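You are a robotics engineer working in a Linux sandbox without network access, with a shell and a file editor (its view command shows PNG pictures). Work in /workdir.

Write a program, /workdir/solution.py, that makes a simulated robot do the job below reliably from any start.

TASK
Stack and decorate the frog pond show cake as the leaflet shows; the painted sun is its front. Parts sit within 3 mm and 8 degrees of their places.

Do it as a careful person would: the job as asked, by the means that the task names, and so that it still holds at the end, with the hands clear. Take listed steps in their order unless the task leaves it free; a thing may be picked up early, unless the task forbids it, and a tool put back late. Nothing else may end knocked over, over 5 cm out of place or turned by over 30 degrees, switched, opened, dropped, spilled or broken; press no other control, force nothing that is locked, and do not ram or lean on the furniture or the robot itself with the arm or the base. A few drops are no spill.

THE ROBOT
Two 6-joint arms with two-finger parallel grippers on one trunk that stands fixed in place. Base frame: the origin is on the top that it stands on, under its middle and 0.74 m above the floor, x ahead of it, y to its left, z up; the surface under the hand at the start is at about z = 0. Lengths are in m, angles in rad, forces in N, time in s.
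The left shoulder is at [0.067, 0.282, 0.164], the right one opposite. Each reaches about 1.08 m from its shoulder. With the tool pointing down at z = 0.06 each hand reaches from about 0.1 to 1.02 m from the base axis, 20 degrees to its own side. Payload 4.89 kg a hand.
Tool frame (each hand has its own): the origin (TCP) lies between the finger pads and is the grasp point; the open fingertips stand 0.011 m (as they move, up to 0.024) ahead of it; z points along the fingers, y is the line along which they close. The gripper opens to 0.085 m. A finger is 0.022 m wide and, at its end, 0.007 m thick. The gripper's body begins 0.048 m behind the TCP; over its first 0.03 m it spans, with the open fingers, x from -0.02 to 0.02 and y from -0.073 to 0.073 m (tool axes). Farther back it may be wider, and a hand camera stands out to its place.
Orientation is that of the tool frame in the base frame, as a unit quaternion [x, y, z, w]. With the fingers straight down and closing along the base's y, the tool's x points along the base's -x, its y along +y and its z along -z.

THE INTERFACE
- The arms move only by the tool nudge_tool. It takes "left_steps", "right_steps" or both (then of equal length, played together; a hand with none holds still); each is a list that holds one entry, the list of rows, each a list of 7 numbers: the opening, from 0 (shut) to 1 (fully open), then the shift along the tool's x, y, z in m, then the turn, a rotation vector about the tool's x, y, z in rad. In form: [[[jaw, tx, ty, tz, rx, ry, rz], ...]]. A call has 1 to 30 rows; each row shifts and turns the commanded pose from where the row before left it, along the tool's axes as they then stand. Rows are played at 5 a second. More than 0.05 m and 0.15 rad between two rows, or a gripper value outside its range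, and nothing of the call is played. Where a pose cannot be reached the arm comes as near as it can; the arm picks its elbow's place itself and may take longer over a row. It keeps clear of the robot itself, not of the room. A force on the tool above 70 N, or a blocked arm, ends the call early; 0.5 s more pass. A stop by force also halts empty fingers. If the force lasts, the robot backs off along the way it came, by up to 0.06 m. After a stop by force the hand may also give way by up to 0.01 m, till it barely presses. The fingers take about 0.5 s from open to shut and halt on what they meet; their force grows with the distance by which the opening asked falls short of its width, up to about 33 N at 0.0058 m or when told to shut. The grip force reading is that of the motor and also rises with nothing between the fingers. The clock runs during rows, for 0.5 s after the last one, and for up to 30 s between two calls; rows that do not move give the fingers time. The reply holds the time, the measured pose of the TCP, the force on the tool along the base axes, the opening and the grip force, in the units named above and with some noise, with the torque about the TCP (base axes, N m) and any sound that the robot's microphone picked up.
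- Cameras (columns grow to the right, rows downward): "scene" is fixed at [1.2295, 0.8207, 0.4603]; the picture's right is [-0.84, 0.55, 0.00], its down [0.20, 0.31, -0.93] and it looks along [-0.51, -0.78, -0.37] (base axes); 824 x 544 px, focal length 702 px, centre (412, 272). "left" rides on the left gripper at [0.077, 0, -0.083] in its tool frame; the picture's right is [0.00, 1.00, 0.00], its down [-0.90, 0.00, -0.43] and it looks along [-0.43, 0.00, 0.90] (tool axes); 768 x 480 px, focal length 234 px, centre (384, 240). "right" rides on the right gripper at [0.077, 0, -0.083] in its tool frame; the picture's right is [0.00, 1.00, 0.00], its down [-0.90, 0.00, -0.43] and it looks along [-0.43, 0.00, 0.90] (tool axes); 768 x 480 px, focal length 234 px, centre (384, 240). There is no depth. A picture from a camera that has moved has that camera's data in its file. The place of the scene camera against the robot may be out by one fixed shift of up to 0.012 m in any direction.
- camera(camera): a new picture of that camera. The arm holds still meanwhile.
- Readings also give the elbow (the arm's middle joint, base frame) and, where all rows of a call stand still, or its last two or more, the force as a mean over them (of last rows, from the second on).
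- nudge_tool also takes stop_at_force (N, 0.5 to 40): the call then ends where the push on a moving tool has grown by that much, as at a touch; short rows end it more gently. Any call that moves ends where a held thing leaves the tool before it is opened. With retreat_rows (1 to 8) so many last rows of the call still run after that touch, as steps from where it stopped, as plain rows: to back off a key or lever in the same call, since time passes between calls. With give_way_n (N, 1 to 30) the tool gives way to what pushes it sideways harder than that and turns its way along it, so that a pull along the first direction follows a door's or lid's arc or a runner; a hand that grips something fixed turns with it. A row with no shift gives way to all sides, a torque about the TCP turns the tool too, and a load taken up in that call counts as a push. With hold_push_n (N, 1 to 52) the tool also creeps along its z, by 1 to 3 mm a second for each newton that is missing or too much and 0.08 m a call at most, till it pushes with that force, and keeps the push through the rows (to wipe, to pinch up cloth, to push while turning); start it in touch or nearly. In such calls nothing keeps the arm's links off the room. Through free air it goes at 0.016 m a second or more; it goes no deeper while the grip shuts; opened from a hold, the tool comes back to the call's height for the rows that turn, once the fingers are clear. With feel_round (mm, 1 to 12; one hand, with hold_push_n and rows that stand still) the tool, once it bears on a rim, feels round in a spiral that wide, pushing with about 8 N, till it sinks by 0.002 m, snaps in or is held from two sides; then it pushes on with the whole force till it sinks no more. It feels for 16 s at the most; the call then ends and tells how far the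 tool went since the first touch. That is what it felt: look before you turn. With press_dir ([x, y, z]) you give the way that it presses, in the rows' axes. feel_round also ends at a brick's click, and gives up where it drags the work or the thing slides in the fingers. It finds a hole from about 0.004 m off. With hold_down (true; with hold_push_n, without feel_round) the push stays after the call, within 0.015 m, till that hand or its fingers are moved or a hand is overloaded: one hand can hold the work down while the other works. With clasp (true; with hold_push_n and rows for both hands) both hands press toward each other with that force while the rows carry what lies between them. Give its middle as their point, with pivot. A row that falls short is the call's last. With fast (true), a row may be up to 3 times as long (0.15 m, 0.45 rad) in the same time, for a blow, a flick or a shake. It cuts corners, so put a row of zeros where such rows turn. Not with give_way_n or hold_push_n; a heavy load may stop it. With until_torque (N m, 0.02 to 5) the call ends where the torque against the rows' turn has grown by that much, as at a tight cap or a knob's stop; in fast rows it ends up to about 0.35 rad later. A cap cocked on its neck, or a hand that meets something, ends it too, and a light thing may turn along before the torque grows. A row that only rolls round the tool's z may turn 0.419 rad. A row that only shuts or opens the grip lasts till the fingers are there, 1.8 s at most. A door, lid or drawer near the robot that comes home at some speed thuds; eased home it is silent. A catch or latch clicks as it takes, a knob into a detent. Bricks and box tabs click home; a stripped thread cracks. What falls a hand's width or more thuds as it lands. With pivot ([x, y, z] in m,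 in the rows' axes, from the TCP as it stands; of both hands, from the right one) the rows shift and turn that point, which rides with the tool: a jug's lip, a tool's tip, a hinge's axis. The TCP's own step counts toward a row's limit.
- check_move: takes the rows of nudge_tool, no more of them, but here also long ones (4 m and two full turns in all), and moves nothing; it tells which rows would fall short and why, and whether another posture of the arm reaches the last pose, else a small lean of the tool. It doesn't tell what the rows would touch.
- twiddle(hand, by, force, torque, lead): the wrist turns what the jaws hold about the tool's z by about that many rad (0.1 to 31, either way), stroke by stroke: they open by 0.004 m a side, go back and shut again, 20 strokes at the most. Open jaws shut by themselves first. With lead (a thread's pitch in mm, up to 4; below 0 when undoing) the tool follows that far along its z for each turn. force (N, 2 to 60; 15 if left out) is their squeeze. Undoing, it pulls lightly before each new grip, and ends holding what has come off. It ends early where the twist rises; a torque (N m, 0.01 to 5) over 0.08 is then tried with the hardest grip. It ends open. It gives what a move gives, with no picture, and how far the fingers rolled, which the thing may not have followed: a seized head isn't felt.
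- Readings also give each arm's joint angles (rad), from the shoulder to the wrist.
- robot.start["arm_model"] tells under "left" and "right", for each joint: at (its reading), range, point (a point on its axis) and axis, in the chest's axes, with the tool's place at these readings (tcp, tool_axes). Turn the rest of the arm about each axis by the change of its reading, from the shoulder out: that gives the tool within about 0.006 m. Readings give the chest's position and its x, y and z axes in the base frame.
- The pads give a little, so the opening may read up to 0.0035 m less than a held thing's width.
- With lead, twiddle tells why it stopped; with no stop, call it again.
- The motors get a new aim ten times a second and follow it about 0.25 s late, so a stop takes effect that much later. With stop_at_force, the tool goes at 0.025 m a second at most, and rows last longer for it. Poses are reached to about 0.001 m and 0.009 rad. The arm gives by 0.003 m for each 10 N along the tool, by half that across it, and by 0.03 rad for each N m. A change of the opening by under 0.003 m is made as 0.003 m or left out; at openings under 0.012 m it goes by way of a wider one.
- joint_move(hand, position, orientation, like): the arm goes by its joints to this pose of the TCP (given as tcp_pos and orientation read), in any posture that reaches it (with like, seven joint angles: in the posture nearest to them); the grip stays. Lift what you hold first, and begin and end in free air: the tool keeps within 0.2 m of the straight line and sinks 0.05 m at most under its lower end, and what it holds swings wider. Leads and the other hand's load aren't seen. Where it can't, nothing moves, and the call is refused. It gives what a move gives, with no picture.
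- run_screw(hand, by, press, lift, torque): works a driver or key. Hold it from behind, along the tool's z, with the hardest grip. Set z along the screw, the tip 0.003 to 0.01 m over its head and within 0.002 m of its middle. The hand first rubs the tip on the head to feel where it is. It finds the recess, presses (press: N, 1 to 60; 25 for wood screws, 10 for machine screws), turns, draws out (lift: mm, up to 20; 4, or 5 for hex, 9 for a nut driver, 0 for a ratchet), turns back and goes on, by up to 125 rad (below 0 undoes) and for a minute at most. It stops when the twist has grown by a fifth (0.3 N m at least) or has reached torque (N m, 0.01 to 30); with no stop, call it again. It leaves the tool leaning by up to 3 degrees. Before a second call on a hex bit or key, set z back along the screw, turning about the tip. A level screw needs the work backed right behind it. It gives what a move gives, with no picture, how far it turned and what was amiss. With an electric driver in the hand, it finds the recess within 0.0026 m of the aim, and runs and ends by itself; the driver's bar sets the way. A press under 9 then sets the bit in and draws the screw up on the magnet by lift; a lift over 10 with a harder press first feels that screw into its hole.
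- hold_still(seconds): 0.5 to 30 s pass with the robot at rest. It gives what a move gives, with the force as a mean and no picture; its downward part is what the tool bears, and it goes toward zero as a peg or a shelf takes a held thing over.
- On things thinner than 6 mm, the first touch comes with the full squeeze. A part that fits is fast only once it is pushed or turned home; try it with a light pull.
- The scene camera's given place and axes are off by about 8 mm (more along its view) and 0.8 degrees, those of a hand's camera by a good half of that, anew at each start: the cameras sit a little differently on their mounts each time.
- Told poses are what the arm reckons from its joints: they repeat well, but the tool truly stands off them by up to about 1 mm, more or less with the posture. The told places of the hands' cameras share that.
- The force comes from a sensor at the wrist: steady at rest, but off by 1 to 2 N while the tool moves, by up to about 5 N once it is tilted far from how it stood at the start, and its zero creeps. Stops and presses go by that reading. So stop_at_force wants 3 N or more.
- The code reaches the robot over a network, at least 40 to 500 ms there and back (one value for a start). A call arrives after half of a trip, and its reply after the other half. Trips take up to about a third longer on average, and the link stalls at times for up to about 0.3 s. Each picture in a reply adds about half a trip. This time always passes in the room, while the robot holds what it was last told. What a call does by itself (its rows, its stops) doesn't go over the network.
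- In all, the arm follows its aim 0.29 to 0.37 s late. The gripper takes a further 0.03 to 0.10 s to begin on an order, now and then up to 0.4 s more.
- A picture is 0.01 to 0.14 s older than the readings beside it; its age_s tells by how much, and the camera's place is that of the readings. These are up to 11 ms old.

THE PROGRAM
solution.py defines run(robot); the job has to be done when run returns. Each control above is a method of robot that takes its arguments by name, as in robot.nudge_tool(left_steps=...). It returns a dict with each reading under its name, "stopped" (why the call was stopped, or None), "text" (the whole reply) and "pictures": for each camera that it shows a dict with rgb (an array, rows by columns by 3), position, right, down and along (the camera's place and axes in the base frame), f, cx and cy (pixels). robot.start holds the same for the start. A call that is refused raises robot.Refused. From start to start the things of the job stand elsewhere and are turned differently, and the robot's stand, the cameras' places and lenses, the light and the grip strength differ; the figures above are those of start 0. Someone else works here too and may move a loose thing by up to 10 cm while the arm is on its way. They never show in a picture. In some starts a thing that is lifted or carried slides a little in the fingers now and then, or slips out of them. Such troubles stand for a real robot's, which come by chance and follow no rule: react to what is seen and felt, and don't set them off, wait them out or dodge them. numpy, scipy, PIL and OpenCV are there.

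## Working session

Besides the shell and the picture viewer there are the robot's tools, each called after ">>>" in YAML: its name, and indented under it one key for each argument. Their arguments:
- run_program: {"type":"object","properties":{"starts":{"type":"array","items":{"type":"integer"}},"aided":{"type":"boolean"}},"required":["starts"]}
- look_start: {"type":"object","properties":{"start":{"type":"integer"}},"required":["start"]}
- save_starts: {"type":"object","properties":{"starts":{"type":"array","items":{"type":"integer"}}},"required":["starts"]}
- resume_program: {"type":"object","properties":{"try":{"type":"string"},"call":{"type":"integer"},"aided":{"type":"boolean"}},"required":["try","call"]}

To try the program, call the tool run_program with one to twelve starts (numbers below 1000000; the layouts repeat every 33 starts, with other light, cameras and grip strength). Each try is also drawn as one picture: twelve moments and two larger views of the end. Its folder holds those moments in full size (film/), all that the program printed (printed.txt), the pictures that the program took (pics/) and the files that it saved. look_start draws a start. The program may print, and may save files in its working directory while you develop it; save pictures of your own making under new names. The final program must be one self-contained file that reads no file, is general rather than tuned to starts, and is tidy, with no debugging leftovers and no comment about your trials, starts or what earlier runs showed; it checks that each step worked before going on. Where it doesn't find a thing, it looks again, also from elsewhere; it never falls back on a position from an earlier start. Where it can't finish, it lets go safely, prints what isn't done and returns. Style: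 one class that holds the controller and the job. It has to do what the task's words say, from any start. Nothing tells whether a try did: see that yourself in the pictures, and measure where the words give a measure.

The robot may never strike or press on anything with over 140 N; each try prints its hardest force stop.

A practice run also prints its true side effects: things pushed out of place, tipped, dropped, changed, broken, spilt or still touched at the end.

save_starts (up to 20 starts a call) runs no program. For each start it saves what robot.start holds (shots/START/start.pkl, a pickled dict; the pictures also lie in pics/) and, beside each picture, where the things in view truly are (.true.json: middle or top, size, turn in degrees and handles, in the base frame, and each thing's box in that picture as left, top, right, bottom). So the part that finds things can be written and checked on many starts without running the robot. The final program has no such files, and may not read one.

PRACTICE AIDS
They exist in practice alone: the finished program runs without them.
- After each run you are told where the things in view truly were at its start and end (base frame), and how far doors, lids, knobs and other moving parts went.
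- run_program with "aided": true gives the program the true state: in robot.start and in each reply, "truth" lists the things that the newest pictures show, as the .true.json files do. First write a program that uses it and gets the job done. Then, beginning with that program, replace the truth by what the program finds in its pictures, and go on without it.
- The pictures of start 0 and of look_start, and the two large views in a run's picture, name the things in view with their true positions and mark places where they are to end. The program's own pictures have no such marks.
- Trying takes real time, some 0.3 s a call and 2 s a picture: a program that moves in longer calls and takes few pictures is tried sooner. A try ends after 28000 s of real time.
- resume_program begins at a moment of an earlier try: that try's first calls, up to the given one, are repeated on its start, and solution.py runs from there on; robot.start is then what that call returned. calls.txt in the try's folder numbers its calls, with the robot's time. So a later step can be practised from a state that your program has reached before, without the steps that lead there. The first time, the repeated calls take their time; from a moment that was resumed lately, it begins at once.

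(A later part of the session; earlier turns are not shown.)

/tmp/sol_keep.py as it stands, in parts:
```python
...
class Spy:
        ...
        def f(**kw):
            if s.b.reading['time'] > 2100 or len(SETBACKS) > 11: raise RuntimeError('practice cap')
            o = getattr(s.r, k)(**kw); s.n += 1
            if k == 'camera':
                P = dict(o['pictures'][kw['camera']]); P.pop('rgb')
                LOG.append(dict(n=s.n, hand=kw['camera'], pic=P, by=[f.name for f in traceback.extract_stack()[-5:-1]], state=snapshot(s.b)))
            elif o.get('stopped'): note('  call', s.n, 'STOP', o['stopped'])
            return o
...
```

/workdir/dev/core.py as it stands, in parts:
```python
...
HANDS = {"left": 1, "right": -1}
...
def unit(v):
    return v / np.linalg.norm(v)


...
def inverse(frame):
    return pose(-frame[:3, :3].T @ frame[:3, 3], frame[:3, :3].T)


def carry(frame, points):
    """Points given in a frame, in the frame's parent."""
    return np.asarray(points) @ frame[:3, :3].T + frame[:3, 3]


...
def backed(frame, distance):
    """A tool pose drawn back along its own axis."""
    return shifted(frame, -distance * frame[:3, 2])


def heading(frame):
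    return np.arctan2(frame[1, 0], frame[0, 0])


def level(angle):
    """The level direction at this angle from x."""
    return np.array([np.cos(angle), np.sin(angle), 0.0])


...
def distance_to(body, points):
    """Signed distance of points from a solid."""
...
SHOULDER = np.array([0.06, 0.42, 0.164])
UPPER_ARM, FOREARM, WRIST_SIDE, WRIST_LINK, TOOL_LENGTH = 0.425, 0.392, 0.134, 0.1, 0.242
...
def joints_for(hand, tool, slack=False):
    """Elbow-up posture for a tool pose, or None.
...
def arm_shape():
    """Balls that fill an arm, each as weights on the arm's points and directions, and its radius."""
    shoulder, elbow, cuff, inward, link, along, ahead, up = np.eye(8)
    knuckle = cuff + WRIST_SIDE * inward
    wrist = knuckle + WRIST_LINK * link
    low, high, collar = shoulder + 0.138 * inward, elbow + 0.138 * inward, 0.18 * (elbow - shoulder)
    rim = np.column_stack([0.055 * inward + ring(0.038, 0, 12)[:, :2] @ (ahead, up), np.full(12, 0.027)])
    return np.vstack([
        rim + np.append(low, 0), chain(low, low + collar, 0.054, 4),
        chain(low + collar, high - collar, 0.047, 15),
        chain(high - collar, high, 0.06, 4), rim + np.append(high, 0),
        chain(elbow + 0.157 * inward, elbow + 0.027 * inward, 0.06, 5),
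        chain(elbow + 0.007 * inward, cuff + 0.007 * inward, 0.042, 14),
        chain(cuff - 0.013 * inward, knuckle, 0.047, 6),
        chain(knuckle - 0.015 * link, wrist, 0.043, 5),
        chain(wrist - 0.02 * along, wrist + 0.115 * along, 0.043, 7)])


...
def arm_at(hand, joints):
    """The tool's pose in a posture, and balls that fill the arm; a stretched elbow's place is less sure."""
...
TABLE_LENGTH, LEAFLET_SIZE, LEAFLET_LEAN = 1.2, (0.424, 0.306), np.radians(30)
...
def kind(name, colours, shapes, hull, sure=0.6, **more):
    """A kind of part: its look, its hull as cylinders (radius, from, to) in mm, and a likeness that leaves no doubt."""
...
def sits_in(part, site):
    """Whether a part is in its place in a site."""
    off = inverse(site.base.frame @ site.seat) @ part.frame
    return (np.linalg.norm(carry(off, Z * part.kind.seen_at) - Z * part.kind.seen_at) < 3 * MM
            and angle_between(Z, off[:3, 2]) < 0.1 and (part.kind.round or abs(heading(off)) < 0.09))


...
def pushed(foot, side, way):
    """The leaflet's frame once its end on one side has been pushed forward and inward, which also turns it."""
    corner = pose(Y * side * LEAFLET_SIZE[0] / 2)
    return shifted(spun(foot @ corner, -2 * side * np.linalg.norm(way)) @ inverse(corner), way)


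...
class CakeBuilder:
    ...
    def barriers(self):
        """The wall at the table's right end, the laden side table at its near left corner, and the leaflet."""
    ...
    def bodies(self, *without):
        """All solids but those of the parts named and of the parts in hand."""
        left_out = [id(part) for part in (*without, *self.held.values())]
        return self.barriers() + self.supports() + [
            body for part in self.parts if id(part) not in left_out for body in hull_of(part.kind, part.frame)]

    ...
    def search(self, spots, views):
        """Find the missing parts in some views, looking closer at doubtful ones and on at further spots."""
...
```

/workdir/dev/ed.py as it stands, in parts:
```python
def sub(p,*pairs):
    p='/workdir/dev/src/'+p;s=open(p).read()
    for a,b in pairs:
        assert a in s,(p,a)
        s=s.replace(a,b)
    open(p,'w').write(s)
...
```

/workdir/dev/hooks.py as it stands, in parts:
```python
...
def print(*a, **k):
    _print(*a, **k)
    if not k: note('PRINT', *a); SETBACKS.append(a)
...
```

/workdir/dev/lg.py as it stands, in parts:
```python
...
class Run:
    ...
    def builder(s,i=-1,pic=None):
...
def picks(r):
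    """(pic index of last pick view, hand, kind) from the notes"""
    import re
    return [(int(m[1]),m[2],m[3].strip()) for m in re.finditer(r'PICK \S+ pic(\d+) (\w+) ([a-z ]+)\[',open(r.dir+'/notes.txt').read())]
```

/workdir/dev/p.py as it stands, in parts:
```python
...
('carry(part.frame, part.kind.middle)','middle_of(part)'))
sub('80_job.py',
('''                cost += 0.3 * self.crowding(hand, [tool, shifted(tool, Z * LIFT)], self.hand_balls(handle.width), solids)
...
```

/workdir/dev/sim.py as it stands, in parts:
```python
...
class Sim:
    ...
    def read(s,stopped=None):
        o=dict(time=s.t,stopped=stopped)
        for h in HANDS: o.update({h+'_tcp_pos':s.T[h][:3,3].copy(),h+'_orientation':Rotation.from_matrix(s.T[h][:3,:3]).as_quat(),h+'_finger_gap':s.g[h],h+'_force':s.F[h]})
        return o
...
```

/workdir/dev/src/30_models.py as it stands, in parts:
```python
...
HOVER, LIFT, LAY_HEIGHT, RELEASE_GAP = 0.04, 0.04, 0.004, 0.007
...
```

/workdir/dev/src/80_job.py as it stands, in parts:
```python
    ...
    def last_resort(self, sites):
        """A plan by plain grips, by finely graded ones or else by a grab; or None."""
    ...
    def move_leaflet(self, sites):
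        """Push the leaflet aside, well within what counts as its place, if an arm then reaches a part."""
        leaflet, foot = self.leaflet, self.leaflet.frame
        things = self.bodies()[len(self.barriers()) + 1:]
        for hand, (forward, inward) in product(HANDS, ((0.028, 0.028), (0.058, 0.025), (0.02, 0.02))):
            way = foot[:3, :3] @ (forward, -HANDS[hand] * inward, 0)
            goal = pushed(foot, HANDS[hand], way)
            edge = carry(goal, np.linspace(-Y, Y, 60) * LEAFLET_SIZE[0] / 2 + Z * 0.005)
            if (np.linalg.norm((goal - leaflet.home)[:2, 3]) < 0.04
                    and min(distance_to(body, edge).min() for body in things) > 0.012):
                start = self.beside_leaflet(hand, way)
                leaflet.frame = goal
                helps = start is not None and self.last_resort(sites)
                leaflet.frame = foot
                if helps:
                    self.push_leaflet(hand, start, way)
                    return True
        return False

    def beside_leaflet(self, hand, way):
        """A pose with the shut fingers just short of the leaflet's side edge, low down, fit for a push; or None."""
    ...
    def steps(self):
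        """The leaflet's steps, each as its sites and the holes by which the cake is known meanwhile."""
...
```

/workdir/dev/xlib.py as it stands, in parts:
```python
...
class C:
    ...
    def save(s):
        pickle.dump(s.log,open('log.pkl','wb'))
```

View /workdir/v/b.png

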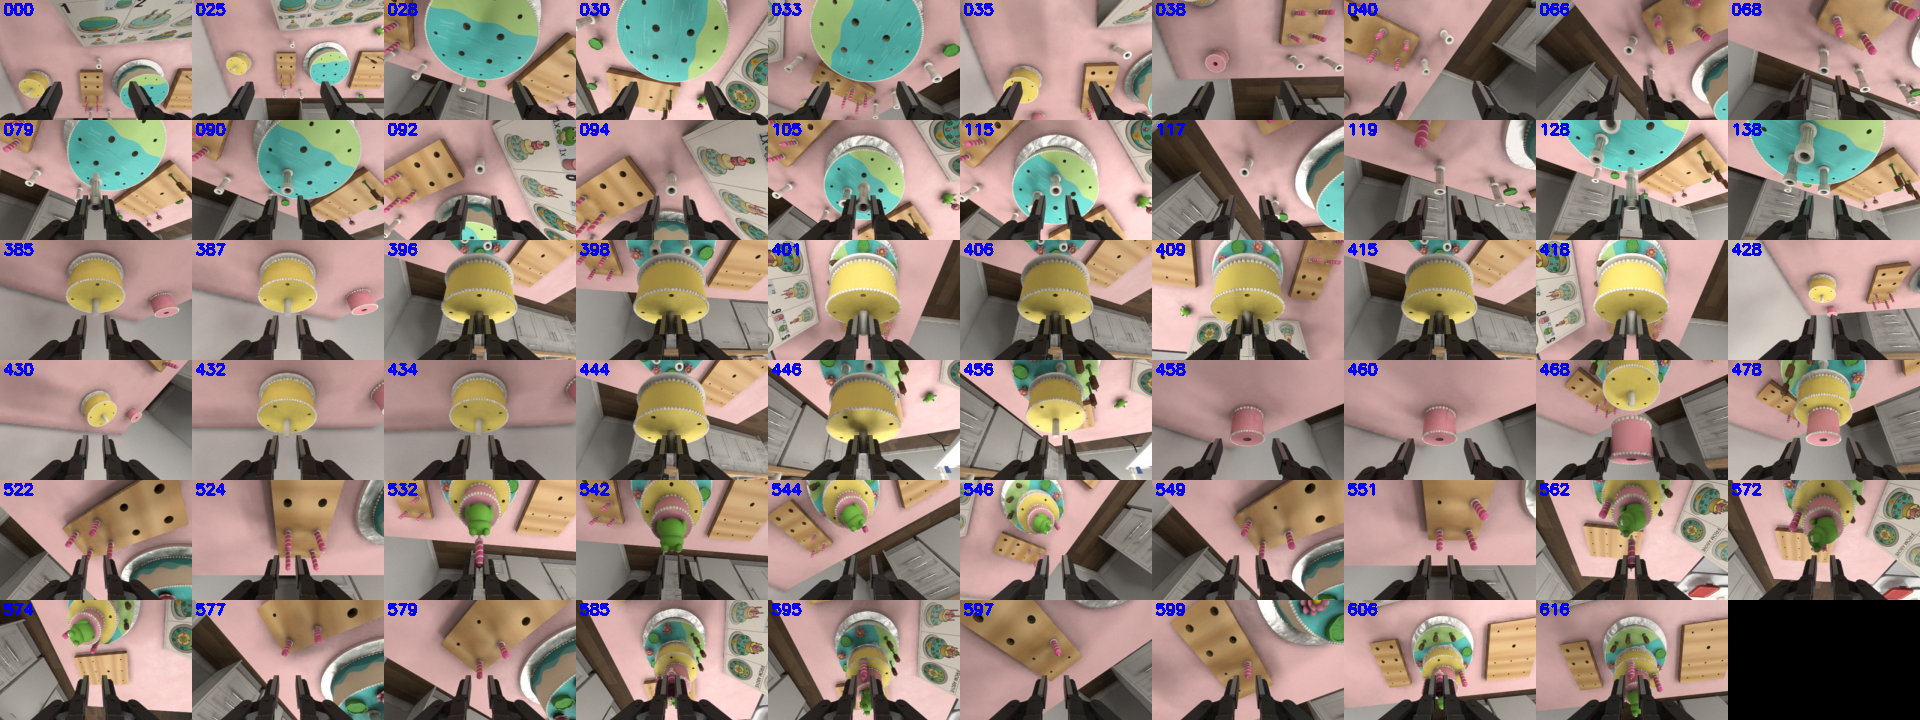

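```bash
cd /workdir/dev; cat > ab.py <<'E'
from lg import *
r=Run('031_start128'); b=r.builder(52)
print(b.leaflet.frame[:3,3],np.degrees(heading(b.leaflet.frame)),b.leaflet.doubt)
sheet=b.barriers()[2]
J=list(b.mishaps['left'])
def hull_balls(j):
    bearing,lean,bend,*_=j; ahead,across=level(bearing),level(bearing+np.pi/2)
    sh=SHOULDER; el=sh+UPPER_ARM*(ahead*np.sin(lean)+Z*np.cos(lean)); return sh,el,ahead,across
for j in J:
    if len(j)<6: print('short',j); continue
    tool,balls=arm_at('left',j)
    D=[(distance_to(s,balls[:,:3])-balls[:,3]) for s in b.barriers()]
    k=D[2].argmin(); sh,el,ah,ac=hull_balls(j)
    print(j.round(3),'tcp',tool[:3,3].round(3),[round(d.min()*1e3,1) for d in D],'ball',k,balls[k].round(3),'in sheet',(carry(inverse(sheet.frame),balls[k,:3])-(0,0,sheet.half[2])).round(3),'along arm',round((balls[k,:3]-sh)@unit(el-sh),3))
print(sheet.half)
for i in (47,49,51):
    st=r.L[i]['state']['reading']; t=r.builder(i).tool('left'); j=joints_for('left',t,True); sh,el,ah,ac=hull_balls(j)
    print(i,np.round(st['left_joint angles'],3),j.round(3),st['left_elbow'],el.round(4))
for i in range(44,56): print(i,r.L[i]['by'],r.L[i]['hand'])
E
python ab.py; cat > ab2.py <<'E'
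# least arm clearance to the sheet at all picks of all hooked runs
from lg import *
import re
out=[]
for d in sorted(glob.glob('/workdir/runs/0[23]*')):
    if not os.path.exists(d+'/log.pkl') or not os.path.exists(d+'/notes.txt'): continue
    try: r=Run(os.path.basename(d))
    except Exception: continue
    seen=set()
    for i,e in enumerate(r.L):
        st=e['state']
        for h,k in st['held'].items():
            if k is None: continue
            p=st['parts'][k]
            if 'as_picked' not in p: continue
            key=p['frame'].round(5).tobytes()
            if key in seen: continue
            seen.add(key)
            try: b=r.builder(i)
            except Exception: continue
            j=joints_for(h,p['frame']@inverse(p['as_picked']),True)
            balls=arm_at(h,j)[1]; sheet=b.barriers()[2]; D=distance_to(sheet,balls[:,:3])-balls[:,3]; k=D.argmin()
            if D[k]<0.016: out.append((round(D[k]*1e3,1),os.path.basename(d),h,int(k),j.round(2),(carry(inverse(sheet.frame),balls[k,:3])-(0,0,sheet.half[2])).round(3)))
for o in sorted(out,key=lambda o:o[0]): print(*o)
E
python ab2.py | head -70
```

```text
[ 0.5609 -0.0065  0.    ] -3.5734227675049075 0.002416880646263747
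[-0.12   1.092  0.805 -0.437 -0.317  0.59 ] tcp [0.965 0.1   0.068] [np.float64(645.7), np.float64(183.2), np.float64(25.2), np.float64(250.6), np.float64(224.8)] ball 44 [0.412 0.183 0.322 0.031] in sheet [0.021 0.18  0.053] along arm 0.408
[-0.119  1.133  0.781 -0.426 -0.314  0.598] tcp [0.969 0.101 0.044] [np.float64(645.5), np.float64(183.2), np.float64(8.3), np.float64(240.9), np.float64(211.8)] ball 44 [0.419 0.182 0.306 0.031] in sheet [0.02  0.18  0.036] along arm 0.409
[-0.12   1.094  0.82  -0.441 -0.315 -2.547] tcp [0.964 0.101 0.062] [np.float64(645.8), np.float64(183.2), np.float64(24.4), np.float64(250.2), np.float64(224.2)] ball 44 [0.412 0.183 0.321 0.031] in sheet [0.021 0.18  0.052] along arm 0.408
[-0.12   1.139  0.775 -0.426 -0.314 -2.545] tcp [0.97  0.1   0.042] [np.float64(644.8), np.float64(183.2), np.float64(6.0), np.float64(239.4), np.float64(209.8)] ball 44 [0.42  0.182 0.304 0.031] in sheet [0.02  0.179 0.033] along arm 0.409
[0.004  0.2144 0.153 ]
47 [ 0.105  1.044  0.     0.876  2.347  1.251 -0.607] [-0.106  1.042  0.875 -0.429 -0.319  0.607] [0.4239, 0.374, 0.378] [0.4249 0.3814 0.3785]
49 [0.105 1.044 0.    0.873 2.337 1.251 2.531] [-0.106  1.042  0.871 -0.422 -0.32  -2.53 ] [0.424, 0.375, 0.3778] [0.4249 0.3813 0.3784]
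51 [ 0.005  1.059  0.     0.991  2.515  0.922 -0.883] [-0.006  1.058  0.994 -0.464 -0.65   0.882] [0.4311, 0.4111, 0.3719] [0.4303 0.4179 0.3725]
44 ['g', 'unblock', 'look_at', 'look'] left
45 ['g', 'push_leaflet', 'overview', 'look'] left
46 ['g', 'pick', 'watch', 'look'] left
47 ['g', 'pick', 'watch', 'look'] left
48 ['g', 'pick', 'watch', 'look'] left
49 ['g', 'pick', 'watch', 'look'] left
50 ['g', 'pick', 'watch', 'look'] left
51 ['g', 'pick', 'watch', 'look'] left
52 ['carry_out', 'deliver', 'put', 'look'] left
53 ['g', 'pick', 'watch', 'look'] right
54 ['g', 'pick', 'watch', 'look'] right
55 ['carry_out', 'deliver', 'put', 'look'] right
-78.7 022_start95 left 34 [-0.17  1.46  0.    0.78 -0.12 -0.12] [ 0.     0.21  -0.063]
-77.2 027_start83 left 50 [-0.48  1.36  0.    0.31 -0.16 -0.46] [-0.002  0.154 -0.015]
-73.1 031_start117 left 48 [-0.11  1.47  0.    0.96 -0.09 -0.06] [-0.006  0.189 -0.065]
-72.7 028_start111 left 32 [-0.27  1.42  0.    0.25 -0.07 -0.27] [ 0.004  0.132 -0.053]
-72.5 030_start144 left 32 [-0.27  1.42  0.    0.25 -0.07 -0.26] [ 0.005  0.131 -0.053]
-71.3 028_start112 left 33 [-0.12  1.46  0.    0.96 -0.1  -0.07] [-0.007  0.064 -0.063]
-71.1 027_start79 left 33 [-0.12  1.46  0.    0.96 -0.1  -0.07] [-0.007  0.063 -0.063]
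-65.5 028_start112 left 32 [ 0.06  1.45  1.67 -2.29  0.81 -2.58] [ 0.001  0.131 -0.063]
-65.5 030_start139 right 32 [ 0.78  1.41  0.36 -0.62 -0.52  0.61] [-0.006 -0.192 -0.044]
-65.4 027_start79 left 32 [ 0.07  1.45  1.61 -2.27  0.79 -2.61] [ 0.001  0.133 -0.066]
-63.5 026_start106 right 32 [ 0.78  1.42  0.33 -0.62 -0.52  0.61] [-0.008 -0.192 -0.047]
-62.1 031_start127 left 32 [-0.12  1.47  0.    0.96 -0.1  -0.07] [ 0.007  0.224 -0.076]
-61.3 028_start112 left 32 [-0.02  1.41  1.43 -2.69  1.04 -2.08] [-0.005  0.104 -0.045]
-60.5 031_start118 left 31 [ 0.18  1.42  0.    0.52  0.05 -3.05] [-0.004  0.226 -0.055]
-56.9 026_start92 left 23 [-0.16  1.4   0.    0.52 -0.08 -0.14] [ 0.002  0.144 -0.075]
-56.4 031_start125 left 23 [-0.16  1.4   0.    0.52 -0.08 -0.14] [ 0.002  0.136 -0.076]
-54.3 031_start119 left 57 [-0.45  1.84  0.    2.64  0.86 -0.95] [-0.001  0.104 -0.292]
-53.4 027_start86 left 57 [-0.45  1.84  0.    2.61  0.84 -0.91] [ 0.002  0.104 -0.292]
-51.5 026_start92 left 26 [-0.24  1.58  0.74 -2.03  1.37 -2.69] [ 0.002  0.131 -0.12 ]
-44.2 031_start117 left 37 [-0.02  1.67  0.    1.73  1.01 -0.14] [-0.002  0.158 -0.124]
-40.4 026_start85 right 47 [ 0.42  1.35  0.5  -0.74 -0.29  0.31] [-0.024 -0.23   0.003]
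-40.1 031_start118 right 47 [ 0.42  1.35  0.5  -0.74 -0.29  0.31] [-0.024 -0.23   0.005]
-38.4 025_start101 left 72 [-0.22  0.59  1.92 -0.51  0.11 -0.19] [ 0.009  0.103 -0.09 ]
-31.3 026_start85 left 31 [ 0.26  1.42  0.    0.47 -0.24  2.71] [-0.001  0.255 -0.057]
-31.1 030_start107 left 42 [0.12 1.49 0.   1.04 0.11 0.06] [ 0.015  0.217 -0.106]
-27.6 030_start139 left 19 [0.29 0.58 1.57 0.5  0.15 0.26] [-0.01   0.183  0.019]
-17.1 026_start106 left 18 [ 0.48  0.33  2.38 -0.47 -0.23  0.42] [-0.024  0.188  0.023]
-16.7 025_start74 right 72 [ 0.44  0.53  1.71 -0.24 -0.11  0.43] [ 0.03  -0.139  0.003]
-16.4 030_start107 right 72 [ 0.44  0.54  1.7  -0.24 -0.11  0.43] [ 0.03  -0.138  0.003]
-15.8 022_start98 left 19 [0.22 0.82 1.15 0.51 0.11 0.2 ] [-0.015  0.244 -0.002]
-15.8 031_start125 left 18 [ 0.5   0.39  2.29 -0.47 -0.24  0.44] [-0.027  0.212  0.022]
-14.5 026_start92 left 18 [ 0.49  0.4   2.28 -0.47 -0.24  0.44] [-0.028  0.219  0.022]
-10.1 031_start126 left 36 [-0.27  1.43  0.    0.51 -0.13 -0.23] [-0.036  0.129 -0.007]
-9.3 027_start102 left 43 [0.14 1.2  0.41 0.26 0.04 0.14] [0.027 0.219 0.008]
-8.7 026_start93 left 36 [-0.27  1.43  0.    0.51 -0.13 -0.24] [-0.037  0.127 -0.007]
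-8.3 022_start69 left 43 [0.15 1.2  0.42 0.26 0.04 0.13] [0.028 0.212 0.009]
-7.3 022_start88 right 72 [ 0.51  0.5   1.77 -0.23 -0.13  0.5 ] [ 0.037 -0.227 -0.   ]
-6.2 028_start135 left 43 [0.14 1.19 0.43 0.26 0.04 0.14] [0.03  0.211 0.011]
-3.3 030_start109 left 43 [ 0.    1.2   0.49 -0.05 -0.    0.06] [0.033 0.22  0.005]
-3.0 025_start131 left 19 [ 0.34  0.48  2.12 -0.5  -0.17  0.3 ] [-0.021  0.24   0.033]
-2.8 025_start76 left 43 [-0.    1.19  0.5  -0.05 -0.    0.07] [0.033 0.212 0.007]
0.3 030_start114 left 75 [ 0.01  0.21  2.34 -0.26 -0.    0.01] [-0.003  0.258  0.01 ]
2.6 026_start90 left 20 [ 0.21  0.57  1.94 -0.51 -0.11  0.19] [-0.019  0.235  0.044]
2.9 030_start144 right 72 [ 0.42  0.42  1.91 -0.24 -0.11  0.41] [ 0.05  -0.175 -0.009]
3.0 028_start111 right 72 [ 0.42  0.41  1.91 -0.24 -0.11  0.41] [ 0.05  -0.175 -0.008]
3.6 026_start164 left 19 [ 0.3   0.47  1.94 -0.25 -0.08  0.31] [-0.025  0.243  0.037]
3.9 031_start125 left 20 [ 0.04  0.62  1.84 -0.52 -0.02  0.04] [-0.029  0.178  0.045]
4.0 031_start123 left 20 [ 0.21  0.58  1.94 -0.51 -0.11  0.19] [-0.02   0.235  0.045]
4.6 030_start168 right 45 [ 0.31  1.16  0.83 -0.76 -0.22  0.22] [ 0.016 -0.189  0.033]
4.8 022_start69 right 45 [ 0.31  1.16  0.83 -0.76 -0.22  0.23] [ 0.016 -0.188  0.033]
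5.0 027_start102 right 45 [ 0.31  1.16  0.84 -0.76 -0.22  0.23] [ 0.016 -0.181  0.033]
5.1 030_start110 left 36 [-0.03  2.05  0.   -3.14 -0.    2.76] [-0.051  0.163 -0.29 ]
5.9 028_start135 right 45 [ 0.31  1.15  0.84 -0.76 -0.22  0.23] [ 0.017 -0.189  0.034]
7.1 022_start98 left 21 [-0.13  0.68  1.72 -0.52  0.06 -0.11] [-0.023  0.206  0.052]
7.1 030_start108 right 49 [ 0.29  1.15  0.85 -0.76 -0.21  0.22] [ 0.033 -0.201  0.065]
7.5 025_start131 left 21 [-0.13  0.69  1.71 -0.52  0.06 -0.11] [-0.024  0.197  0.052]
7.7 025_start101 right 45 [ 0.31  1.16  0.74 -0.5  -0.15  0.27] [ 0.005 -0.2    0.039]
7.8 025_start75 right 49 [ 0.29  1.15  0.85 -0.76 -0.21  0.21] [ 0.032 -0.2    0.066]
7.9 026_start164 left 21 [-0.13  0.68  1.72 -0.52  0.06 -0.11] [-0.024  0.205  0.052]
8.3 030_start139 left 20 [ 0.13  0.57  1.75 -0.26 -0.03  0.13] [-0.03   0.182  0.05 ]
8.5 025_start76 left 33 [-0.22  1.14  0.79 -0.51  0.11 -0.19] [0.009 0.193 0.072]
8.5 026_start106 left 20 [ 0.13  0.57  1.75 -0.26 -0.03  0.13] [-0.03   0.181  0.05 ]
9.1 030_start109 left 33 [-0.22  1.14  0.79 -0.51  0.1  -0.18] [0.01  0.201 0.072]
9.2 025_start77 left 31 [0.17 1.47 0.   1.04 0.15 0.09] [ 0.021  0.294 -0.089]
9.5 026_start97 right 21 [ 0.28  0.71  1.63 -0.38 -0.37  0.73] [-0.029 -0.206  0.052]
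9.7 026_start85 left 31 [ 0.32  1.1   0.69  0.3  -0.44 -0.94] [0.026 0.263 0.05 ]
9.7 026_start90 left 20 [ 0.06  0.61  1.69 -0.26 -0.01  0.06] [-0.034  0.22   0.049]
9.8 027_start81 right 74 [ 0.14  0.21  2.22 -0.26 -0.04  0.13] [ 0.03  -0.256  0.017]
9.8 031_start118 left 31 [ 0.32  1.1   0.69  0.3  -0.44 -0.95] [0.027 0.264 0.049]
10.1 025_start131 left 18 [ 0.42  0.25  2.27 -0.24 -0.11  0.4 ] [-0.044  0.234  0.037]Exception ignored on flushing sys.stdout:
BrokenPipeError: [Errno 32] Broken pipe
```

```bash
cd /workdir/dev; python - <<'E'
import glob,numpy as np,cv2
from PIL import Image
o=[]
for r in ('033_start161','031_start128'):
    fs=sorted(glob.glob(f'/workdir/runs/{r}/film/*')); print([f.split('/')[-1] for f in fs])
    a,b,c=[np.array(Image.open(fs[i]).convert('RGB')) for i in (0,5,-1)]
    o.append(np.hstack([(a//2+c//2)[60:420,330:],b[60:420,330:]]))
Image.fromarray(cv2.resize(np.vstack(o),None,fx=1.4,fy=1.4,interpolation=cv2.INTER_CUBIC)).save('/workdir/v/a.png')
E
grep -l LEAFLET ../runs/0[23]*/notes.txt | tr '\n' ' '; grep -h -A4 LEAFLET ../runs/0[23]*/notes.txt | grep -E "LEAFLET|UNBLOCK|CHOOSE" | cut -c1-120; grep -l "arm was blocked" ../runs/*/printed.txt | tr '\n' ' '
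```

```text
['00_0s.png', '01_41s.png', '02_96s.png', '03_144s.png', '04_211s.png', '05_293s.png', '06_365s.png', '07_535s.png', '08_740s.png', '09_962s.png', '10_1081s.png', '11_1225s.png']
['00_0s.png', '01_41s.png', '02_99s.png', '03_150s.png', '04_217s.png', '05_309s.png', '06_387s.png', '07_562s.png', '08_771s.png', '09_1003s.png', '10_1133s.png', '11_1324s.png']
../runs/022_start95/notes.txt ../runs/026_start106/notes.txt ../runs/026_start90/notes.txt ../runs/026_start92/notes.txt ../runs/026_start93/notes.txt ../runs/030_start139/notes.txt ../runs/031_start123/notes.txt ../runs/031_start126/notes.txt ../runs/031_start128/notes.txt LEAFLET left [ 0.0282 -0.0278  0.    ] [ 12.3 -25.3   0. ] -3.9 0.0024129922432730155
CHOOSE left lily pad [976.3  92.2   0. ] 0.0 cost 9.33 cake cpu 89
UNBLOCK left   9.3 cpu 89
LEAFLET left [ 0.0295 -0.0264  0.    ] [ 10.9 -26.4   0. ] -3.8 0.0030117849924955753
CHOOSE left lily pad [748.5 368.6   0. ] 0.0 cost 2.52 cake cpu 127
UNBLOCK left   2.5 cpu 127
LEAFLET left [ 0.0314 -0.0241  0.    ] [ 11.5 -23.4   0. ] -3.6 0.002475458137679548
CHOOSE left lily pad [772.5 321.6   0. ] 0.0 cost 2.78 cake cpu 193
UNBLOCK left   2.8 cpu 193
LEAFLET left [ 0.0302 -0.0256  0.    ] [ 12.8 -25.    0. ] -4.0 0.0020218720187771266
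CHOOSE left water lily [793.3 392.9   1.4] 65.0 cost 4.31 cake cpu 138
UNBLOCK left   4.3 cpu 138
LEAFLET left [ 0.0545 -0.0318  0.    ] [ 24.6 -25.8   0. ] -7.4 0.000649263712052317
CHOOSE left lily pad [970.7  -7.9   0. ] 0.0 cost 10.03 cake cpu 112
UNBLOCK left   10.0 cpu 112
LEAFLET left [ 0.0295 -0.0264  0.    ] [ 10.5 -26.9   0. ] -3.8 0.003015795983414976
CHOOSE left lily pad [747.6 368.1   0. ] 0.0 cost 2.52 cake cpu 146
UNBLOCK left   2.5 cpu 146
LEAFLET left [ 0.0314 -0.0241  0.    ] [ 12.6 -24.2   0. ] -3.7 0.001454679091337674
CHOOSE left lily pad [772.7 321.9   0. ] 0.0 cost 2.53 cake cpu 204
UNBLOCK left   2.5 cpu 204
LEAFLET left [ 0.0545 -0.0318  0.    ] [ 22.7 -29.2   0. ] -7.2 0.0025454241279348755
CHOOSE left lily pad [970.5  -6.7   0. ] 0.0 cost 7.62 cake cpu 130
UNBLOCK left   7.6 cpu 130
LEAFLET left [ 0.0283 -0.0277  0.    ] [ 11.9 -27.9   0. ] -4.2 0.002416880646263747
CHOOSE left lily pad [976.7  92.6   0. ] 0.0 cost 12.89 cake cpu 104
UNBLOCK left   12.9 cpu 104
../runs/003_start0/printed.txt ../runs/004_start0/printed.txt ../runs/005_start1/printed.txt ../runs/005_start10/printed.txt ../runs/005_start11/printed.txt ../runs/005_start13/printed.txt ../runs/005_start28/printed.txt ../runs/005_start3/printed.txt ../runs/006_start3/printed.txt ../runs/011_start43/printed.txt ../runs/015_start48/printed.txt ../runs/017_start52/printed.txt ../runs/018_start55/printed.txt ../runs/019_start62/printed.txt ../runs/022_start95/printed.txt ../runs/031_start128/printed.txt ../runs/033_start161/printed.txt 
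```

View /workdir/v/a.png

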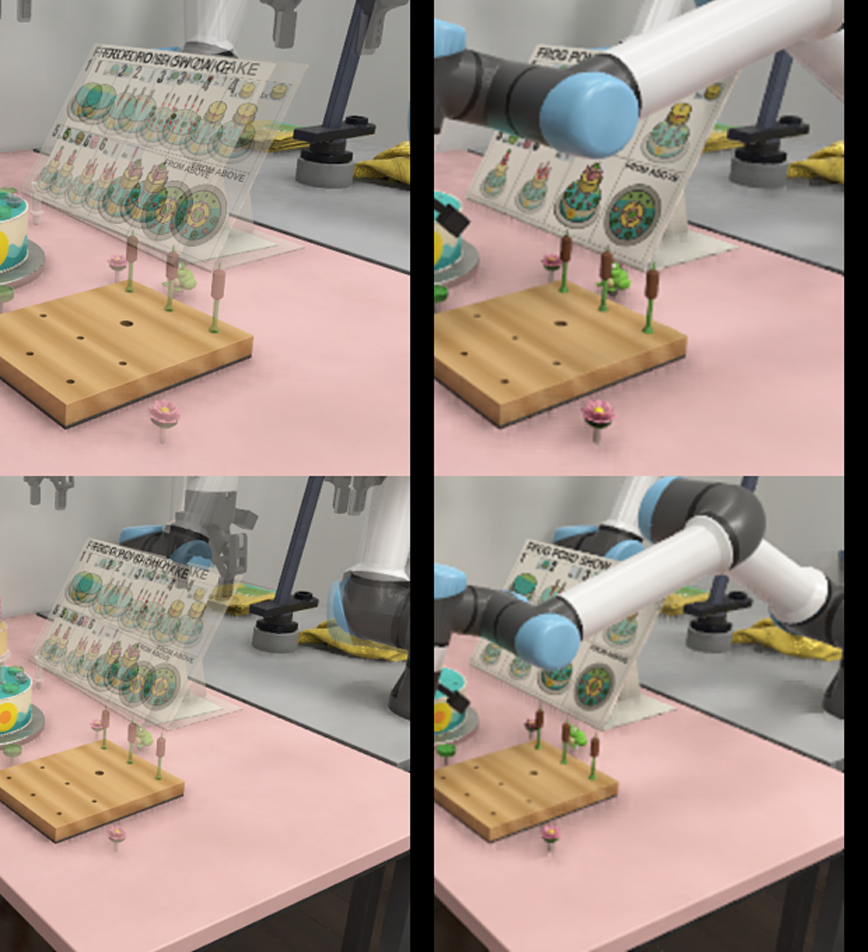

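```bash
cd /workdir/dev; cat > ab2.py <<'E'
from lg import *
import re
out=[]
for d in sorted(glob.glob('/workdir/runs/0[123]*')):
    if not os.path.exists(d+'/log.pkl') or not os.path.exists(d+'/notes.txt'): continue
    try: r=Run(os.path.basename(d))
    except Exception: continue
    ev=[];last=None
    for l in open(d+'/notes.txt'):
        m=re.search(r'pic(\d+)',l)
        if m: last=int(m[1])
        if l.startswith('PICK') and m: ev.append((last,'ok'))
        if 'STOP' in l and 'blocked' in l and last: ev.append((last,'BLOCK '+l[l.index('('):][:12]+l[l.index('blocked')+8:][:12]))
    for i,w in ev:
        try:
            b=r.builder(i); h=r.L[i]['hand']; t=backed(b.tool(h),-HOVER); j=joints_for(h,t,True); sheet=b.barriers()[2]
        except Exception: continue
        balls=arm_at(h,j)[1]; D=distance_to(sheet,balls[:,:3])-balls[:,3]; k=D.argmin()
        if D[k]<0.013 or w!='ok':
            bearing,lean,bend,*_=j; ah,ac=level(bearing),level(bearing+np.pi/2); u=ah*np.sin(lean)+Z*np.cos(lean); dn=ah*np.cos(lean)-Z*np.sin(lean)
            el=SHOULDER*(1,HANDS[h],1)+UPPER_ARM*u; A=np.array([u,dn,-HANDS[h]*ac])
            e=carry(sheet.frame,[(0.004,HANDS[h]*y,sheet.half[2]) for y in (0.212,0.15)])
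            out.append((round(D[k]*1e3,1),w,os.path.basename(d),h,int(k),j[:3].round(2),'corner',(A@(e[0]-el)*1e3).round(),'in',(A@(e[1]-el)*1e3).round()))
for o in sorted(out,key=lambda o:o[0]): print(*o)
E
python ab2.py > ab2.txt; wc -l ab2.txt; head -75 ab2.txt; grep BLOCK ab2.txt | tail -5
```

```text
75 ab2.txt
-3.3 ok 011_start36 right 43 [0.18 1.18 0.6 ] corner [-41.  46. 207.] in [-24.  53. 266.]
-3.0 BLOCK (left hand):(upper arm o 019_start62 left 31 [-0.04  1.15  0.88] corner [-68.  46. 177.] in [-65.  47. 239.]
0.5 ok 018_start55 left 31 [-0.27  1.1   0.73] corner [-125.   36.  -21.] in [-104.   46.   36.]
2.5 ok 019_start61 right 31 [0.31 1.09 0.75] corner [-77.  65. 127.] in [-57.  75. 184.]
4.6 ok 026_start93 left 46 [-0.24  1.26  0.52] corner [ 64.  49. 123.] in [ 64.  48. 185.]
5.0 ok 026_start164 left 19 [0.2  0.5  1.88] corner [-282.   47.  172.] in [-289.   34.  232.]
5.3 ok 025_start131 left 20 [0.09 0.55 1.91] corner [-270.   56.  151.] in [-274.   49.  212.]
5.8 ok 011_start43 left 43 [0.   1.16 0.57] corner [-59.  48. 192.] in [-57.  49. 254.]
5.8 BLOCK (left hand):(upper arm o 022_start95 left 44 [-0.04  1.15  0.88] corner [-43.  58. 190.] in [-45.  57. 252.]
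5.8 ok 022_start95 left 44 [-0.04  1.15  0.88] corner [-43.  58. 190.] in [-45.  57. 252.]
5.9 ok 017_start60 right 31 [0.04 1.12 0.85] corner [-75.  55. 182.] in [-59.  63. 241.]
5.9 ok 022_start98 left 20 [0.09 0.54 1.92] corner [-272.   54.  159.] in [-276.   46.  221.]
6.4 ok 031_start128 left 44 [-0.04  1.15  0.89] corner [-44.  58. 193.] in [-45.  58. 255.]
6.9 BLOCK (right hand)(upper arm o 011_start43 right 44 [0.02 1.16 0.61] corner [-40.  53. 218.] in [-41.  53. 280.]
7.1 BLOCK (right hand)(upper arm o 011_start43 right 44 [0.02 1.16 0.62] corner [-40.  54. 218.] in [-41.  54. 280.]
7.1 ok 011_start43 right 44 [0.02 1.16 0.62] corner [-40.  53. 218.] in [-41.  53. 280.]
7.5 BLOCK (right hand)(upper arm o 011_start43 right 44 [0.02 1.16 0.62] corner [-41.  54. 218.] in [-41.  54. 280.]
7.6 ok 017_start60 left 46 [-0.24  1.25  0.55] corner [ 64.  54. 126.] in [ 63.  53. 188.]
8.2 ok 011_start35 left 32 [0.07 1.1  0.74] corner [-56.  71. 144.] in [-63.  68. 206.]
8.2 BLOCK (left hand):(upper arm o 031_start128 left 44 [-0.12  1.13  0.78] corner [-31.  70. 160.] in [-28.  72. 222.]
8.3 ok 026_start85 left 31 [0.31 1.11 0.68] corner [-110.   41.  188.] in [-128.   33.  247.]
8.3 BLOCK (left hand):(upper arm o 031_start128 left 44 [-0.12  1.13  0.78] corner [-31.  71. 160.] in [-28.  72. 222.]
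8.4 ok 011_start45 left 31 [-0.29  1.08  0.77] corner [-94.  60.  60.] in [-76.  69. 119.]
9.6 ok 026_start97 right 21 [0.28 0.71 1.63] corner [-242.   56.  112.] in [-227.   73.  170.]
10.1 ok 026_start90 left 20 [0.04 0.62 1.81] corner [-255.   61.  143.] in [-254.   62.  205.]
10.3 ok 031_start126 left 50 [-0.35  1.29  0.46] corner [74. 35. 72.] in [ 80.  37. 134.]
10.4 ok 017_start60 right 31 [-0.03  1.16  0.73] corner [-85.  36. 205.] in [-73.  41. 265.]
10.4 ok 019_start64 right 21 [0.28 0.71 1.63] corner [-241.   56.  112.] in [-226.   73.  170.]
10.9 ok 018_start59 left 19 [0.16 0.47 2.04] corner [-277.   64.  119.] in [-279.   60.  181.]
11.2 ok 015_start50 left 31 [-0.07  1.1   0.74] corner [-66.  68. 169.] in [-64.  69. 231.]
11.2 ok 031_start123 left 21 [0.04 0.62 1.8 ] corner [-254.   62.  144.] in [-253.   63.  206.]
11.2 ok 031_start126 right 31 [-0.03  1.16  0.73] corner [-85.  36. 205.] in [-73.  42. 266.]
11.3 ok 026_start164 left 15 [0.49 0.96 1.1 ] corner [-320.  -52.  196.] in [-345.  -70.  249.]
11.3 ok 030_start139 left 20 [0.08 0.59 1.71] corner [-257.   65.  109.] in [-261.   60.  171.]
11.4 ok 017_start52 left 31 [0.31 1.1  0.69] corner [-111.   44.  189.] in [-128.   35.  248.]
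11.4 ok 026_start106 left 20 [0.08 0.59 1.71] corner [-257.   65.  108.] in [-260.   61.  170.]
11.5 ok 011_start42 left 72 [-0.19  0.46  1.91] corner [-161.  299.  155.] in [-155.  311.  216.]
11.5 ok 026_start92 left 19 [0.16 0.47 2.03] corner [-276.   64.  126.] in [-279.   60.  188.]
11.6 ok 017_start73 left 19 [0.15 0.4  2.14] corner [-284.   68.   97.] in [-286.   63.  159.]
11.6 ok 031_start118 left 31 [0.32 1.1  0.7 ] corner [-112.   45.  189.] in [-129.   36.  248.]
11.6 ok 031_start125 left 19 [0.16 0.47 2.04] corner [-276.   65.  118.] in [-279.   61.  180.]
11.7 ok 017_start73 left 20 [0.08 0.58 1.73] corner [-258.   66.  106.] in [-261.   61.  168.]
11.7 ok 031_start123 left 21 [0.03 0.63 1.65] corner [-252.   63.  142.] in [-251.   65.  204.]
11.8 ok 022_start98 left 22 [-0.23  0.72  1.6 ] corner [-236.   59.  112.] in [-229.   67.  173.]
11.8 ok 026_start92 left 22 [-0.07  0.75  1.56] corner [-228.   61.  106.] in [-224.   65.  168.]
11.8 ok 030_start139 left 19 [0.13 0.42 2.04] corner [-282.   67.   96.] in [-284.   63.  158.]
11.8 ok 031_start125 left 21 [-0.11  0.67  1.68] corner [-250.   55.   80.] in [-242.   64.  141.]
11.9 ok 018_start59 left 21 [-0.12  0.67  1.69] corner [-250.   55.   80.] in [-242.   64.  141.]
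12.0 ok 019_start65 left 22 [-0.22  0.72  1.61] corner [-237.   58.  104.] in [-230.   67.  165.]
12.1 ok 017_start57 left 21 [0.05 0.63 1.79] corner [-252.   63.  148.] in [-252.   63.  210.]
12.1 ok 026_start106 left 19 [0.15 0.4  2.13] corner [-284.   68.   98.] in [-286.   63.  160.]
12.1 ok 026_start90 left 21 [-0.    0.64  1.64] corner [-250.   63.  136.] in [-248.   67.  198.]
12.2 ok 025_start131 left 22 [-0.22  0.72  1.6 ] corner [-236.   58.  104.] in [-229.   67.  165.]
12.3 ok 022_start98 left 18 [0.36 0.3  2.09] corner [-304.   45.  187.] in [-311.   22.  244.]
12.4 ok 019_start62 left 31 [0.08 1.27 0.66] corner [-87.  -4. 215.] in [-91.  -5. 277.]
12.5 ok 030_start109 left 33 [-0.2   1.12  0.8 ] corner [-31.  75. 126.] in [-18.  81. 186.]
12.6 ok 026_start106 right 31 [0.49 1.35 0.44] corner [-114.  -36.  224.] in [-89. -30. 281.]
12.8 ok 018_start59 left 21 [-0.11  0.66  1.58] corner [-251.   56.   82.] in [-244.   66.  143.]
12.8 ok 026_start164 left 22 [-0.22  0.72  1.6 ] corner [-235.   60.  111.] in [-228.   69.  172.]
12.9 ok 022_start70 right 32 [0.23 1.1  0.87] corner [-45.  76. 151.] in [-27.  85. 209.]
12.9 ok 025_start101 right 45 [0.25 1.14 0.79] corner [-10.  79. 202.] in [  7.  87. 261.]
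21.1 BLOCK (left hand):(forearm on  017_start52 left 51 [-0.49  1.12  0.6 ] corner [-70.  59. -84.] in [-44.  72. -29.]
204.5 BLOCK (left hand):(forearm on  015_start48 left 22 [0.62 0.61 2.44] corner [-222.  110.  372.] in [-245.   77.  420.]
204.7 BLOCK (left hand):(forearm on  015_start48 left 22 [0.62 0.61 2.44] corner [-223.  109.  373.] in [-246.   76.  420.]
205.3 BLOCK (left hand):(forearm on  015_start48 left 22 [0.62 0.6  2.44] corner [-223.  112.  373.] in [-246.   79.  420.]
205.6 BLOCK (left hand):(forearm on  015_start48 left 22 [0.62 0.6  2.43] corner [-223.  112.  373.] in [-246.   79.  420.]
205.8 BLOCK (left hand):(forearm on  015_start48 left 22 [0.62 0.6  2.43] corner [-224.  111.  373.] in [-247.   78.  420.]
206.0 BLOCK (left hand):(forearm on  015_start48 left 22 [0.62 0.6  2.44] corner [-225.  112.  373.] in [-247.   79.  420.]
206.1 BLOCK (left hand):(forearm on  015_start48 left 22 [0.62 0.6  2.44] corner [-225.  111.  374.] in [-248.   78.  421.]
206.2 BLOCK (left hand):(forearm on  015_start48 left 22 [0.61 0.59 2.44] corner [-224.  115.  372.] in [-246.   81.  420.]
206.8 BLOCK (left hand):(forearm on  015_start48 left 22 [0.62 0.59 2.43] corner [-225.  115.  373.] in [-247.   81.  420.]
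208.5 BLOCK (left hand):(forearm on  015_start48 left 22 [0.6  0.56 2.43] corner [-225.  126.  369.] in [-246.   92.  417.]
271.1 BLOCK (right hand) the command 018_start55 right 72 [-0.04  0.39  1.68] corner [-211.  252.  377.] in [-214.  243.  438.]
280.8 BLOCK (right hand)(forearm on  018_start55 right 24 [-0.07  0.46  1.69] corner [-198.  225.  386.] in [-203.  215.  447.]
285.0 BLOCK (right hand)(forearm on  018_start55 right 23 [-0.11  0.43  1.74] corner [-212.  217.  398.] in [-218.  205.  459.]
206.8 BLOCK (left hand):(forearm on  015_start48 left 22 [0.62 0.59 2.43] corner [-225.  115.  373.] in [-247.   81.  420.]
208.5 BLOCK (left hand):(forearm on  015_start48 left 22 [0.6  0.56 2.43] corner [-225.  126.  369.] in [-246.   92.  417.]
271.1 BLOCK (right hand) the command 018_start55 right 72 [-0.04  0.39  1.68] corner [-211.  252.  377.] in [-214.  243.  438.]
280.8 BLOCK (right hand)(forearm on  018_start55 right 24 [-0.07  0.46  1.69] corner [-198.  225.  386.] in [-203.  215.  447.]
285.0 BLOCK (right hand)(forearm on  018_start55 right 23 [-0.11  0.43  1.74] corner [-212.  217.  398.] in [-218.  205.  459.]
```

```bash
cd /workdir/dev; python - <<'E'
from ed import *
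sub('20_robot.py',("rim + np.append(high, 0),","rim + np.append(high - 0.006 * up, 0),"))
sub('80_job.py',("((0.028, 0.028), (0.058, 0.025), (0.02, 0.02))","((0.028, 0.028), (0.058, 0.025), (0.02, 0.02), (0.004, 0.032))"))
E
cat src/*.py > core.py; python ab2.py > ab2.txt; grep -E " 0(2[2-9]|3[0-9])_" ab2.txt | head -24
cat > ab3.py <<'E'
from lg import *
import re
def show(b,p):
    j=joints_for(p.hand,p.tool,True); balls=arm_at(p.hand,j)[1]; D=distance_to(b.barriers()[2],balls[:,:3])-balls[:,3]
    return f"{p.hand} cost {p.cost:.1f} {'cake' if p.sites[0].base is b.cake else 'BOARD' if p.sites[0].depth else 'TABLE'} clr {D.min()*1e3:.1f} ball {D.argmin()} j {j[:3].round(2)}"
r=Run(sys.argv[1])
i=next(i for i,e in enumerate(r.L) if 'push_leaflet' in e.get('by',()))-1
b=r.builder(i); b.mishaps={h:[] for h in HANDS}
name=re.search(r'LEAFLET.*\nCHOOSE \w+ ([a-z ]+) \[',open(r.dir+'/notes.txt').read())[1]
sites=next(s for s,_ in b.steps() if s[0].kind.name==name)
sites=[s for s in sites if not any(p.placed and p.kind is s.kind and sits_in(p,s) for p in b.parts)]
t=time.time(); p=b.last_resort(sites); print(sys.argv[1],name,len(sites),'no push:',p and show(b,p),round(time.time()-t))
foot=b.leaflet.frame
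for f,n in ((0.028, 0.028), (0.058, 0.025), (0.02, 0.02), (0.004, 0.032),(0.012,0.034),(-0.005,0.03)):
    way=foot[:3,:3]@(f,-n,0); b.leaflet.frame=foot; st=b.beside_leaflet('left',way); b.leaflet.frame=goal=pushed(foot,1,way); t=time.time()
    things=b.bodies()[len(b.barriers())+1:]; edge=carry(goal,np.linspace(-Y,Y,60)*LEAFLET_SIZE[0]/2+Z*0.005)
    p=b.last_resort(sites); print('  ',sys.argv[1],(f,n),'moved',(np.linalg.norm((goal-foot)[:2,3])*1e3).round(),'room',(min(distance_to(x,edge).min() for x in things)*1e3).round(),'start',st is not None,p and show(b,p),round(time.time()-t))
E
nproc; for r in 031_start128 022_start95 031_start126 026_start93; do OMP_NUM_THREADS=1 timeout 500 python ab3.py $r > ab3_$r.txt 2>&1 & done; wait; cat ab3_0*.txt
```

```text
0.5 BLOCK (left hand):(upper arm o 022_start95 left 44 [-0.04  1.15  0.88] corner [-43.  58. 190.] in [-45.  57. 252.]
0.6 ok 022_start95 left 44 [-0.04  1.15  0.88] corner [-43.  58. 190.] in [-45.  57. 252.]
1.1 ok 031_start128 left 44 [-0.04  1.15  0.89] corner [-44.  58. 193.] in [-45.  58. 255.]
2.2 BLOCK (left hand):(upper arm o 031_start128 left 44 [-0.12  1.13  0.78] corner [-31.  70. 160.] in [-28.  72. 222.]
2.4 BLOCK (left hand):(upper arm o 031_start128 left 44 [-0.12  1.13  0.78] corner [-31.  71. 160.] in [-28.  72. 222.]
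3.2 ok 026_start93 left 46 [-0.24  1.26  0.52] corner [ 64.  49. 123.] in [ 64.  48. 185.]
5.0 ok 026_start164 left 19 [0.2  0.5  1.88] corner [-282.   47.  172.] in [-289.   34.  232.]
5.3 ok 025_start131 left 20 [0.09 0.55 1.91] corner [-270.   56.  151.] in [-274.   49.  212.]
5.9 ok 022_start98 left 20 [0.09 0.54 1.92] corner [-272.   54.  159.] in [-276.   46.  221.]
7.0 ok 025_start101 right 45 [0.25 1.14 0.79] corner [-10.  79. 202.] in [  7.  87. 261.]
8.3 ok 026_start85 left 31 [0.31 1.11 0.68] corner [-110.   41.  188.] in [-128.   33.  247.]
9.6 ok 026_start97 right 21 [0.28 0.71 1.63] corner [-242.   56.  112.] in [-227.   73.  170.]
10.1 ok 026_start90 left 20 [0.04 0.62 1.81] corner [-255.   61.  143.] in [-254.   62.  205.]
10.3 ok 031_start126 left 50 [-0.35  1.29  0.46] corner [74. 35. 72.] in [ 80.  37. 134.]
11.2 ok 031_start123 left 21 [0.04 0.62 1.8 ] corner [-254.   62.  144.] in [-253.   63.  206.]
11.2 ok 031_start126 right 31 [-0.03  1.16  0.73] corner [-85.  36. 205.] in [-73.  42. 266.]
11.3 ok 026_start164 left 15 [0.49 0.96 1.1 ] corner [-320.  -52.  196.] in [-345.  -70.  249.]
11.3 ok 030_start139 left 20 [0.08 0.59 1.71] corner [-257.   65.  109.] in [-261.   60.  171.]
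11.4 ok 025_start76 left 42 [0.09 1.23 0.44] corner [-74.  15. 224.] in [-77.  14. 286.]
11.4 ok 026_start106 left 20 [0.08 0.59 1.71] corner [-257.   65.  108.] in [-260.   61.  170.]
11.4 ok 030_start109 left 45 [-0.2   1.12  0.8 ] corner [-31.  75. 126.] in [-18.  81. 186.]
11.5 ok 026_start92 left 19 [0.16 0.47 2.03] corner [-276.   64.  126.] in [-279.   60.  188.]
11.6 ok 031_start118 left 31 [0.32 1.1  0.7 ] corner [-112.   45.  189.] in [-129.   36.  248.]
11.6 ok 031_start125 left 19 [0.16 0.47 2.04] corner [-276.   65.  118.] in [-279.   61.  180.]
2
022_start95 lily pad 1 no push: left cost 40.3 TABLE clr 5.1 ball 31 j [-0.08  1.11  0.94] 59
   022_start95 (0.028, 0.028) moved 30.0 room 69.0 start True left cost 7.4 cake clr 10.3 ball 44 j [-0.09  1.11  0.87] 23
   022_start95 (0.058, 0.025) moved 39.0 room 49.0 start True left cost 5.8 cake clr 12.8 ball 45 j [-0.1   1.12  0.84] 23
   022_start95 (0.02, 0.02) moved 21.0 room 70.0 start True left cost 37.6 TABLE clr 5.7 ball 43 j [-0.04  1.14  0.91] 6
   022_start95 (0.004, 0.032) moved 33.0 room 89.0 start True left cost 7.5 cake clr 8.2 ball 43 j [-0.05  1.14  0.89] 2
   022_start95 (0.012, 0.034) moved 34.0 room 85.0 start True left cost 9.4 cake clr 5.6 ball 43 j [-0.05  1.14  0.89] 2
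   022_start95 (-0.005, 0.03) moved 35.0 room 96.0 start True left cost 6.1 cake clr 13.4 ball 31 j [0.02 1.26 0.76] 2
026_start93 lily pad 1 no push: None 61
   026_start93 (0.028, 0.028) moved 30.0 room 63.0 start True None 60
   026_start93 (0.058, 0.025) moved 39.0 room 50.0 start True left cost 7.5 cake clr 8.6 ball 46 j [-0.24  1.26  0.54] 2
   026_start93 (0.02, 0.02) moved 21.0 room 61.0 start True None 30
   026_start93 (0.004, 0.032) moved 33.0 room 81.0 start True None 25
   026_start93 (0.012, 0.034) moved 34.0 room 77.0 start True None 25
   026_start93 (-0.005, 0.03) moved 35.0 room 86.0 start True None 26
031_start126 lily pad 1 no push: None 61
   031_start126 (0.028, 0.028) moved 30.0 room 62.0 start True None 61
   031_start126 (0.058, 0.025) moved 39.0 room 49.0 start True left cost 6.1 cake clr 10.7 ball 46 j [-0.24  1.25  0.55] 2
   031_start126 (0.02, 0.02) moved 21.0 room 61.0 start True None 30
   031_start126 (0.004, 0.032) moved 33.0 room 81.0 start True None 25
   031_start126 (0.012, 0.034) moved 34.0 room 77.0 start True None 25
   031_start126 (-0.005, 0.03) moved 35.0 room 86.0 start True None 26
031_start128 lily pad 1 no push: None 61
   031_start128 (0.028, 0.028) moved 30.0 room 68.0 start True left cost 7.5 cake clr 9.0 ball 44 j [-0.09  1.12  0.87] 22
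   031_start128 (0.058, 0.025) moved 39.0 room 47.0 start True left cost 5.6 cake clr 11.3 ball 45 j [-0.1   1.13  0.83] 23
   031_start128 (0.02, 0.02) moved 21.0 room 69.0 start True left cost 7.2 cake clr 9.5 ball 44 j [-0.09  1.12  0.87] 19
   031_start128 (0.004, 0.032) moved 33.0 room 88.0 start True left cost 7.6 cake clr 9.9 ball 42 j [0.03 1.26 0.76] 1
   031_start128 (0.012, 0.034) moved 34.0 room 83.0 start True left cost 10.7 cake clr 5.4 ball 42 j [0.03 1.26 0.76] 1
   031_start128 (-0.005, 0.03) moved 35.0 room 95.0 start True left cost 6.0 cake clr 13.3 ball 42 j [0.02 1.26 0.74] 1
```

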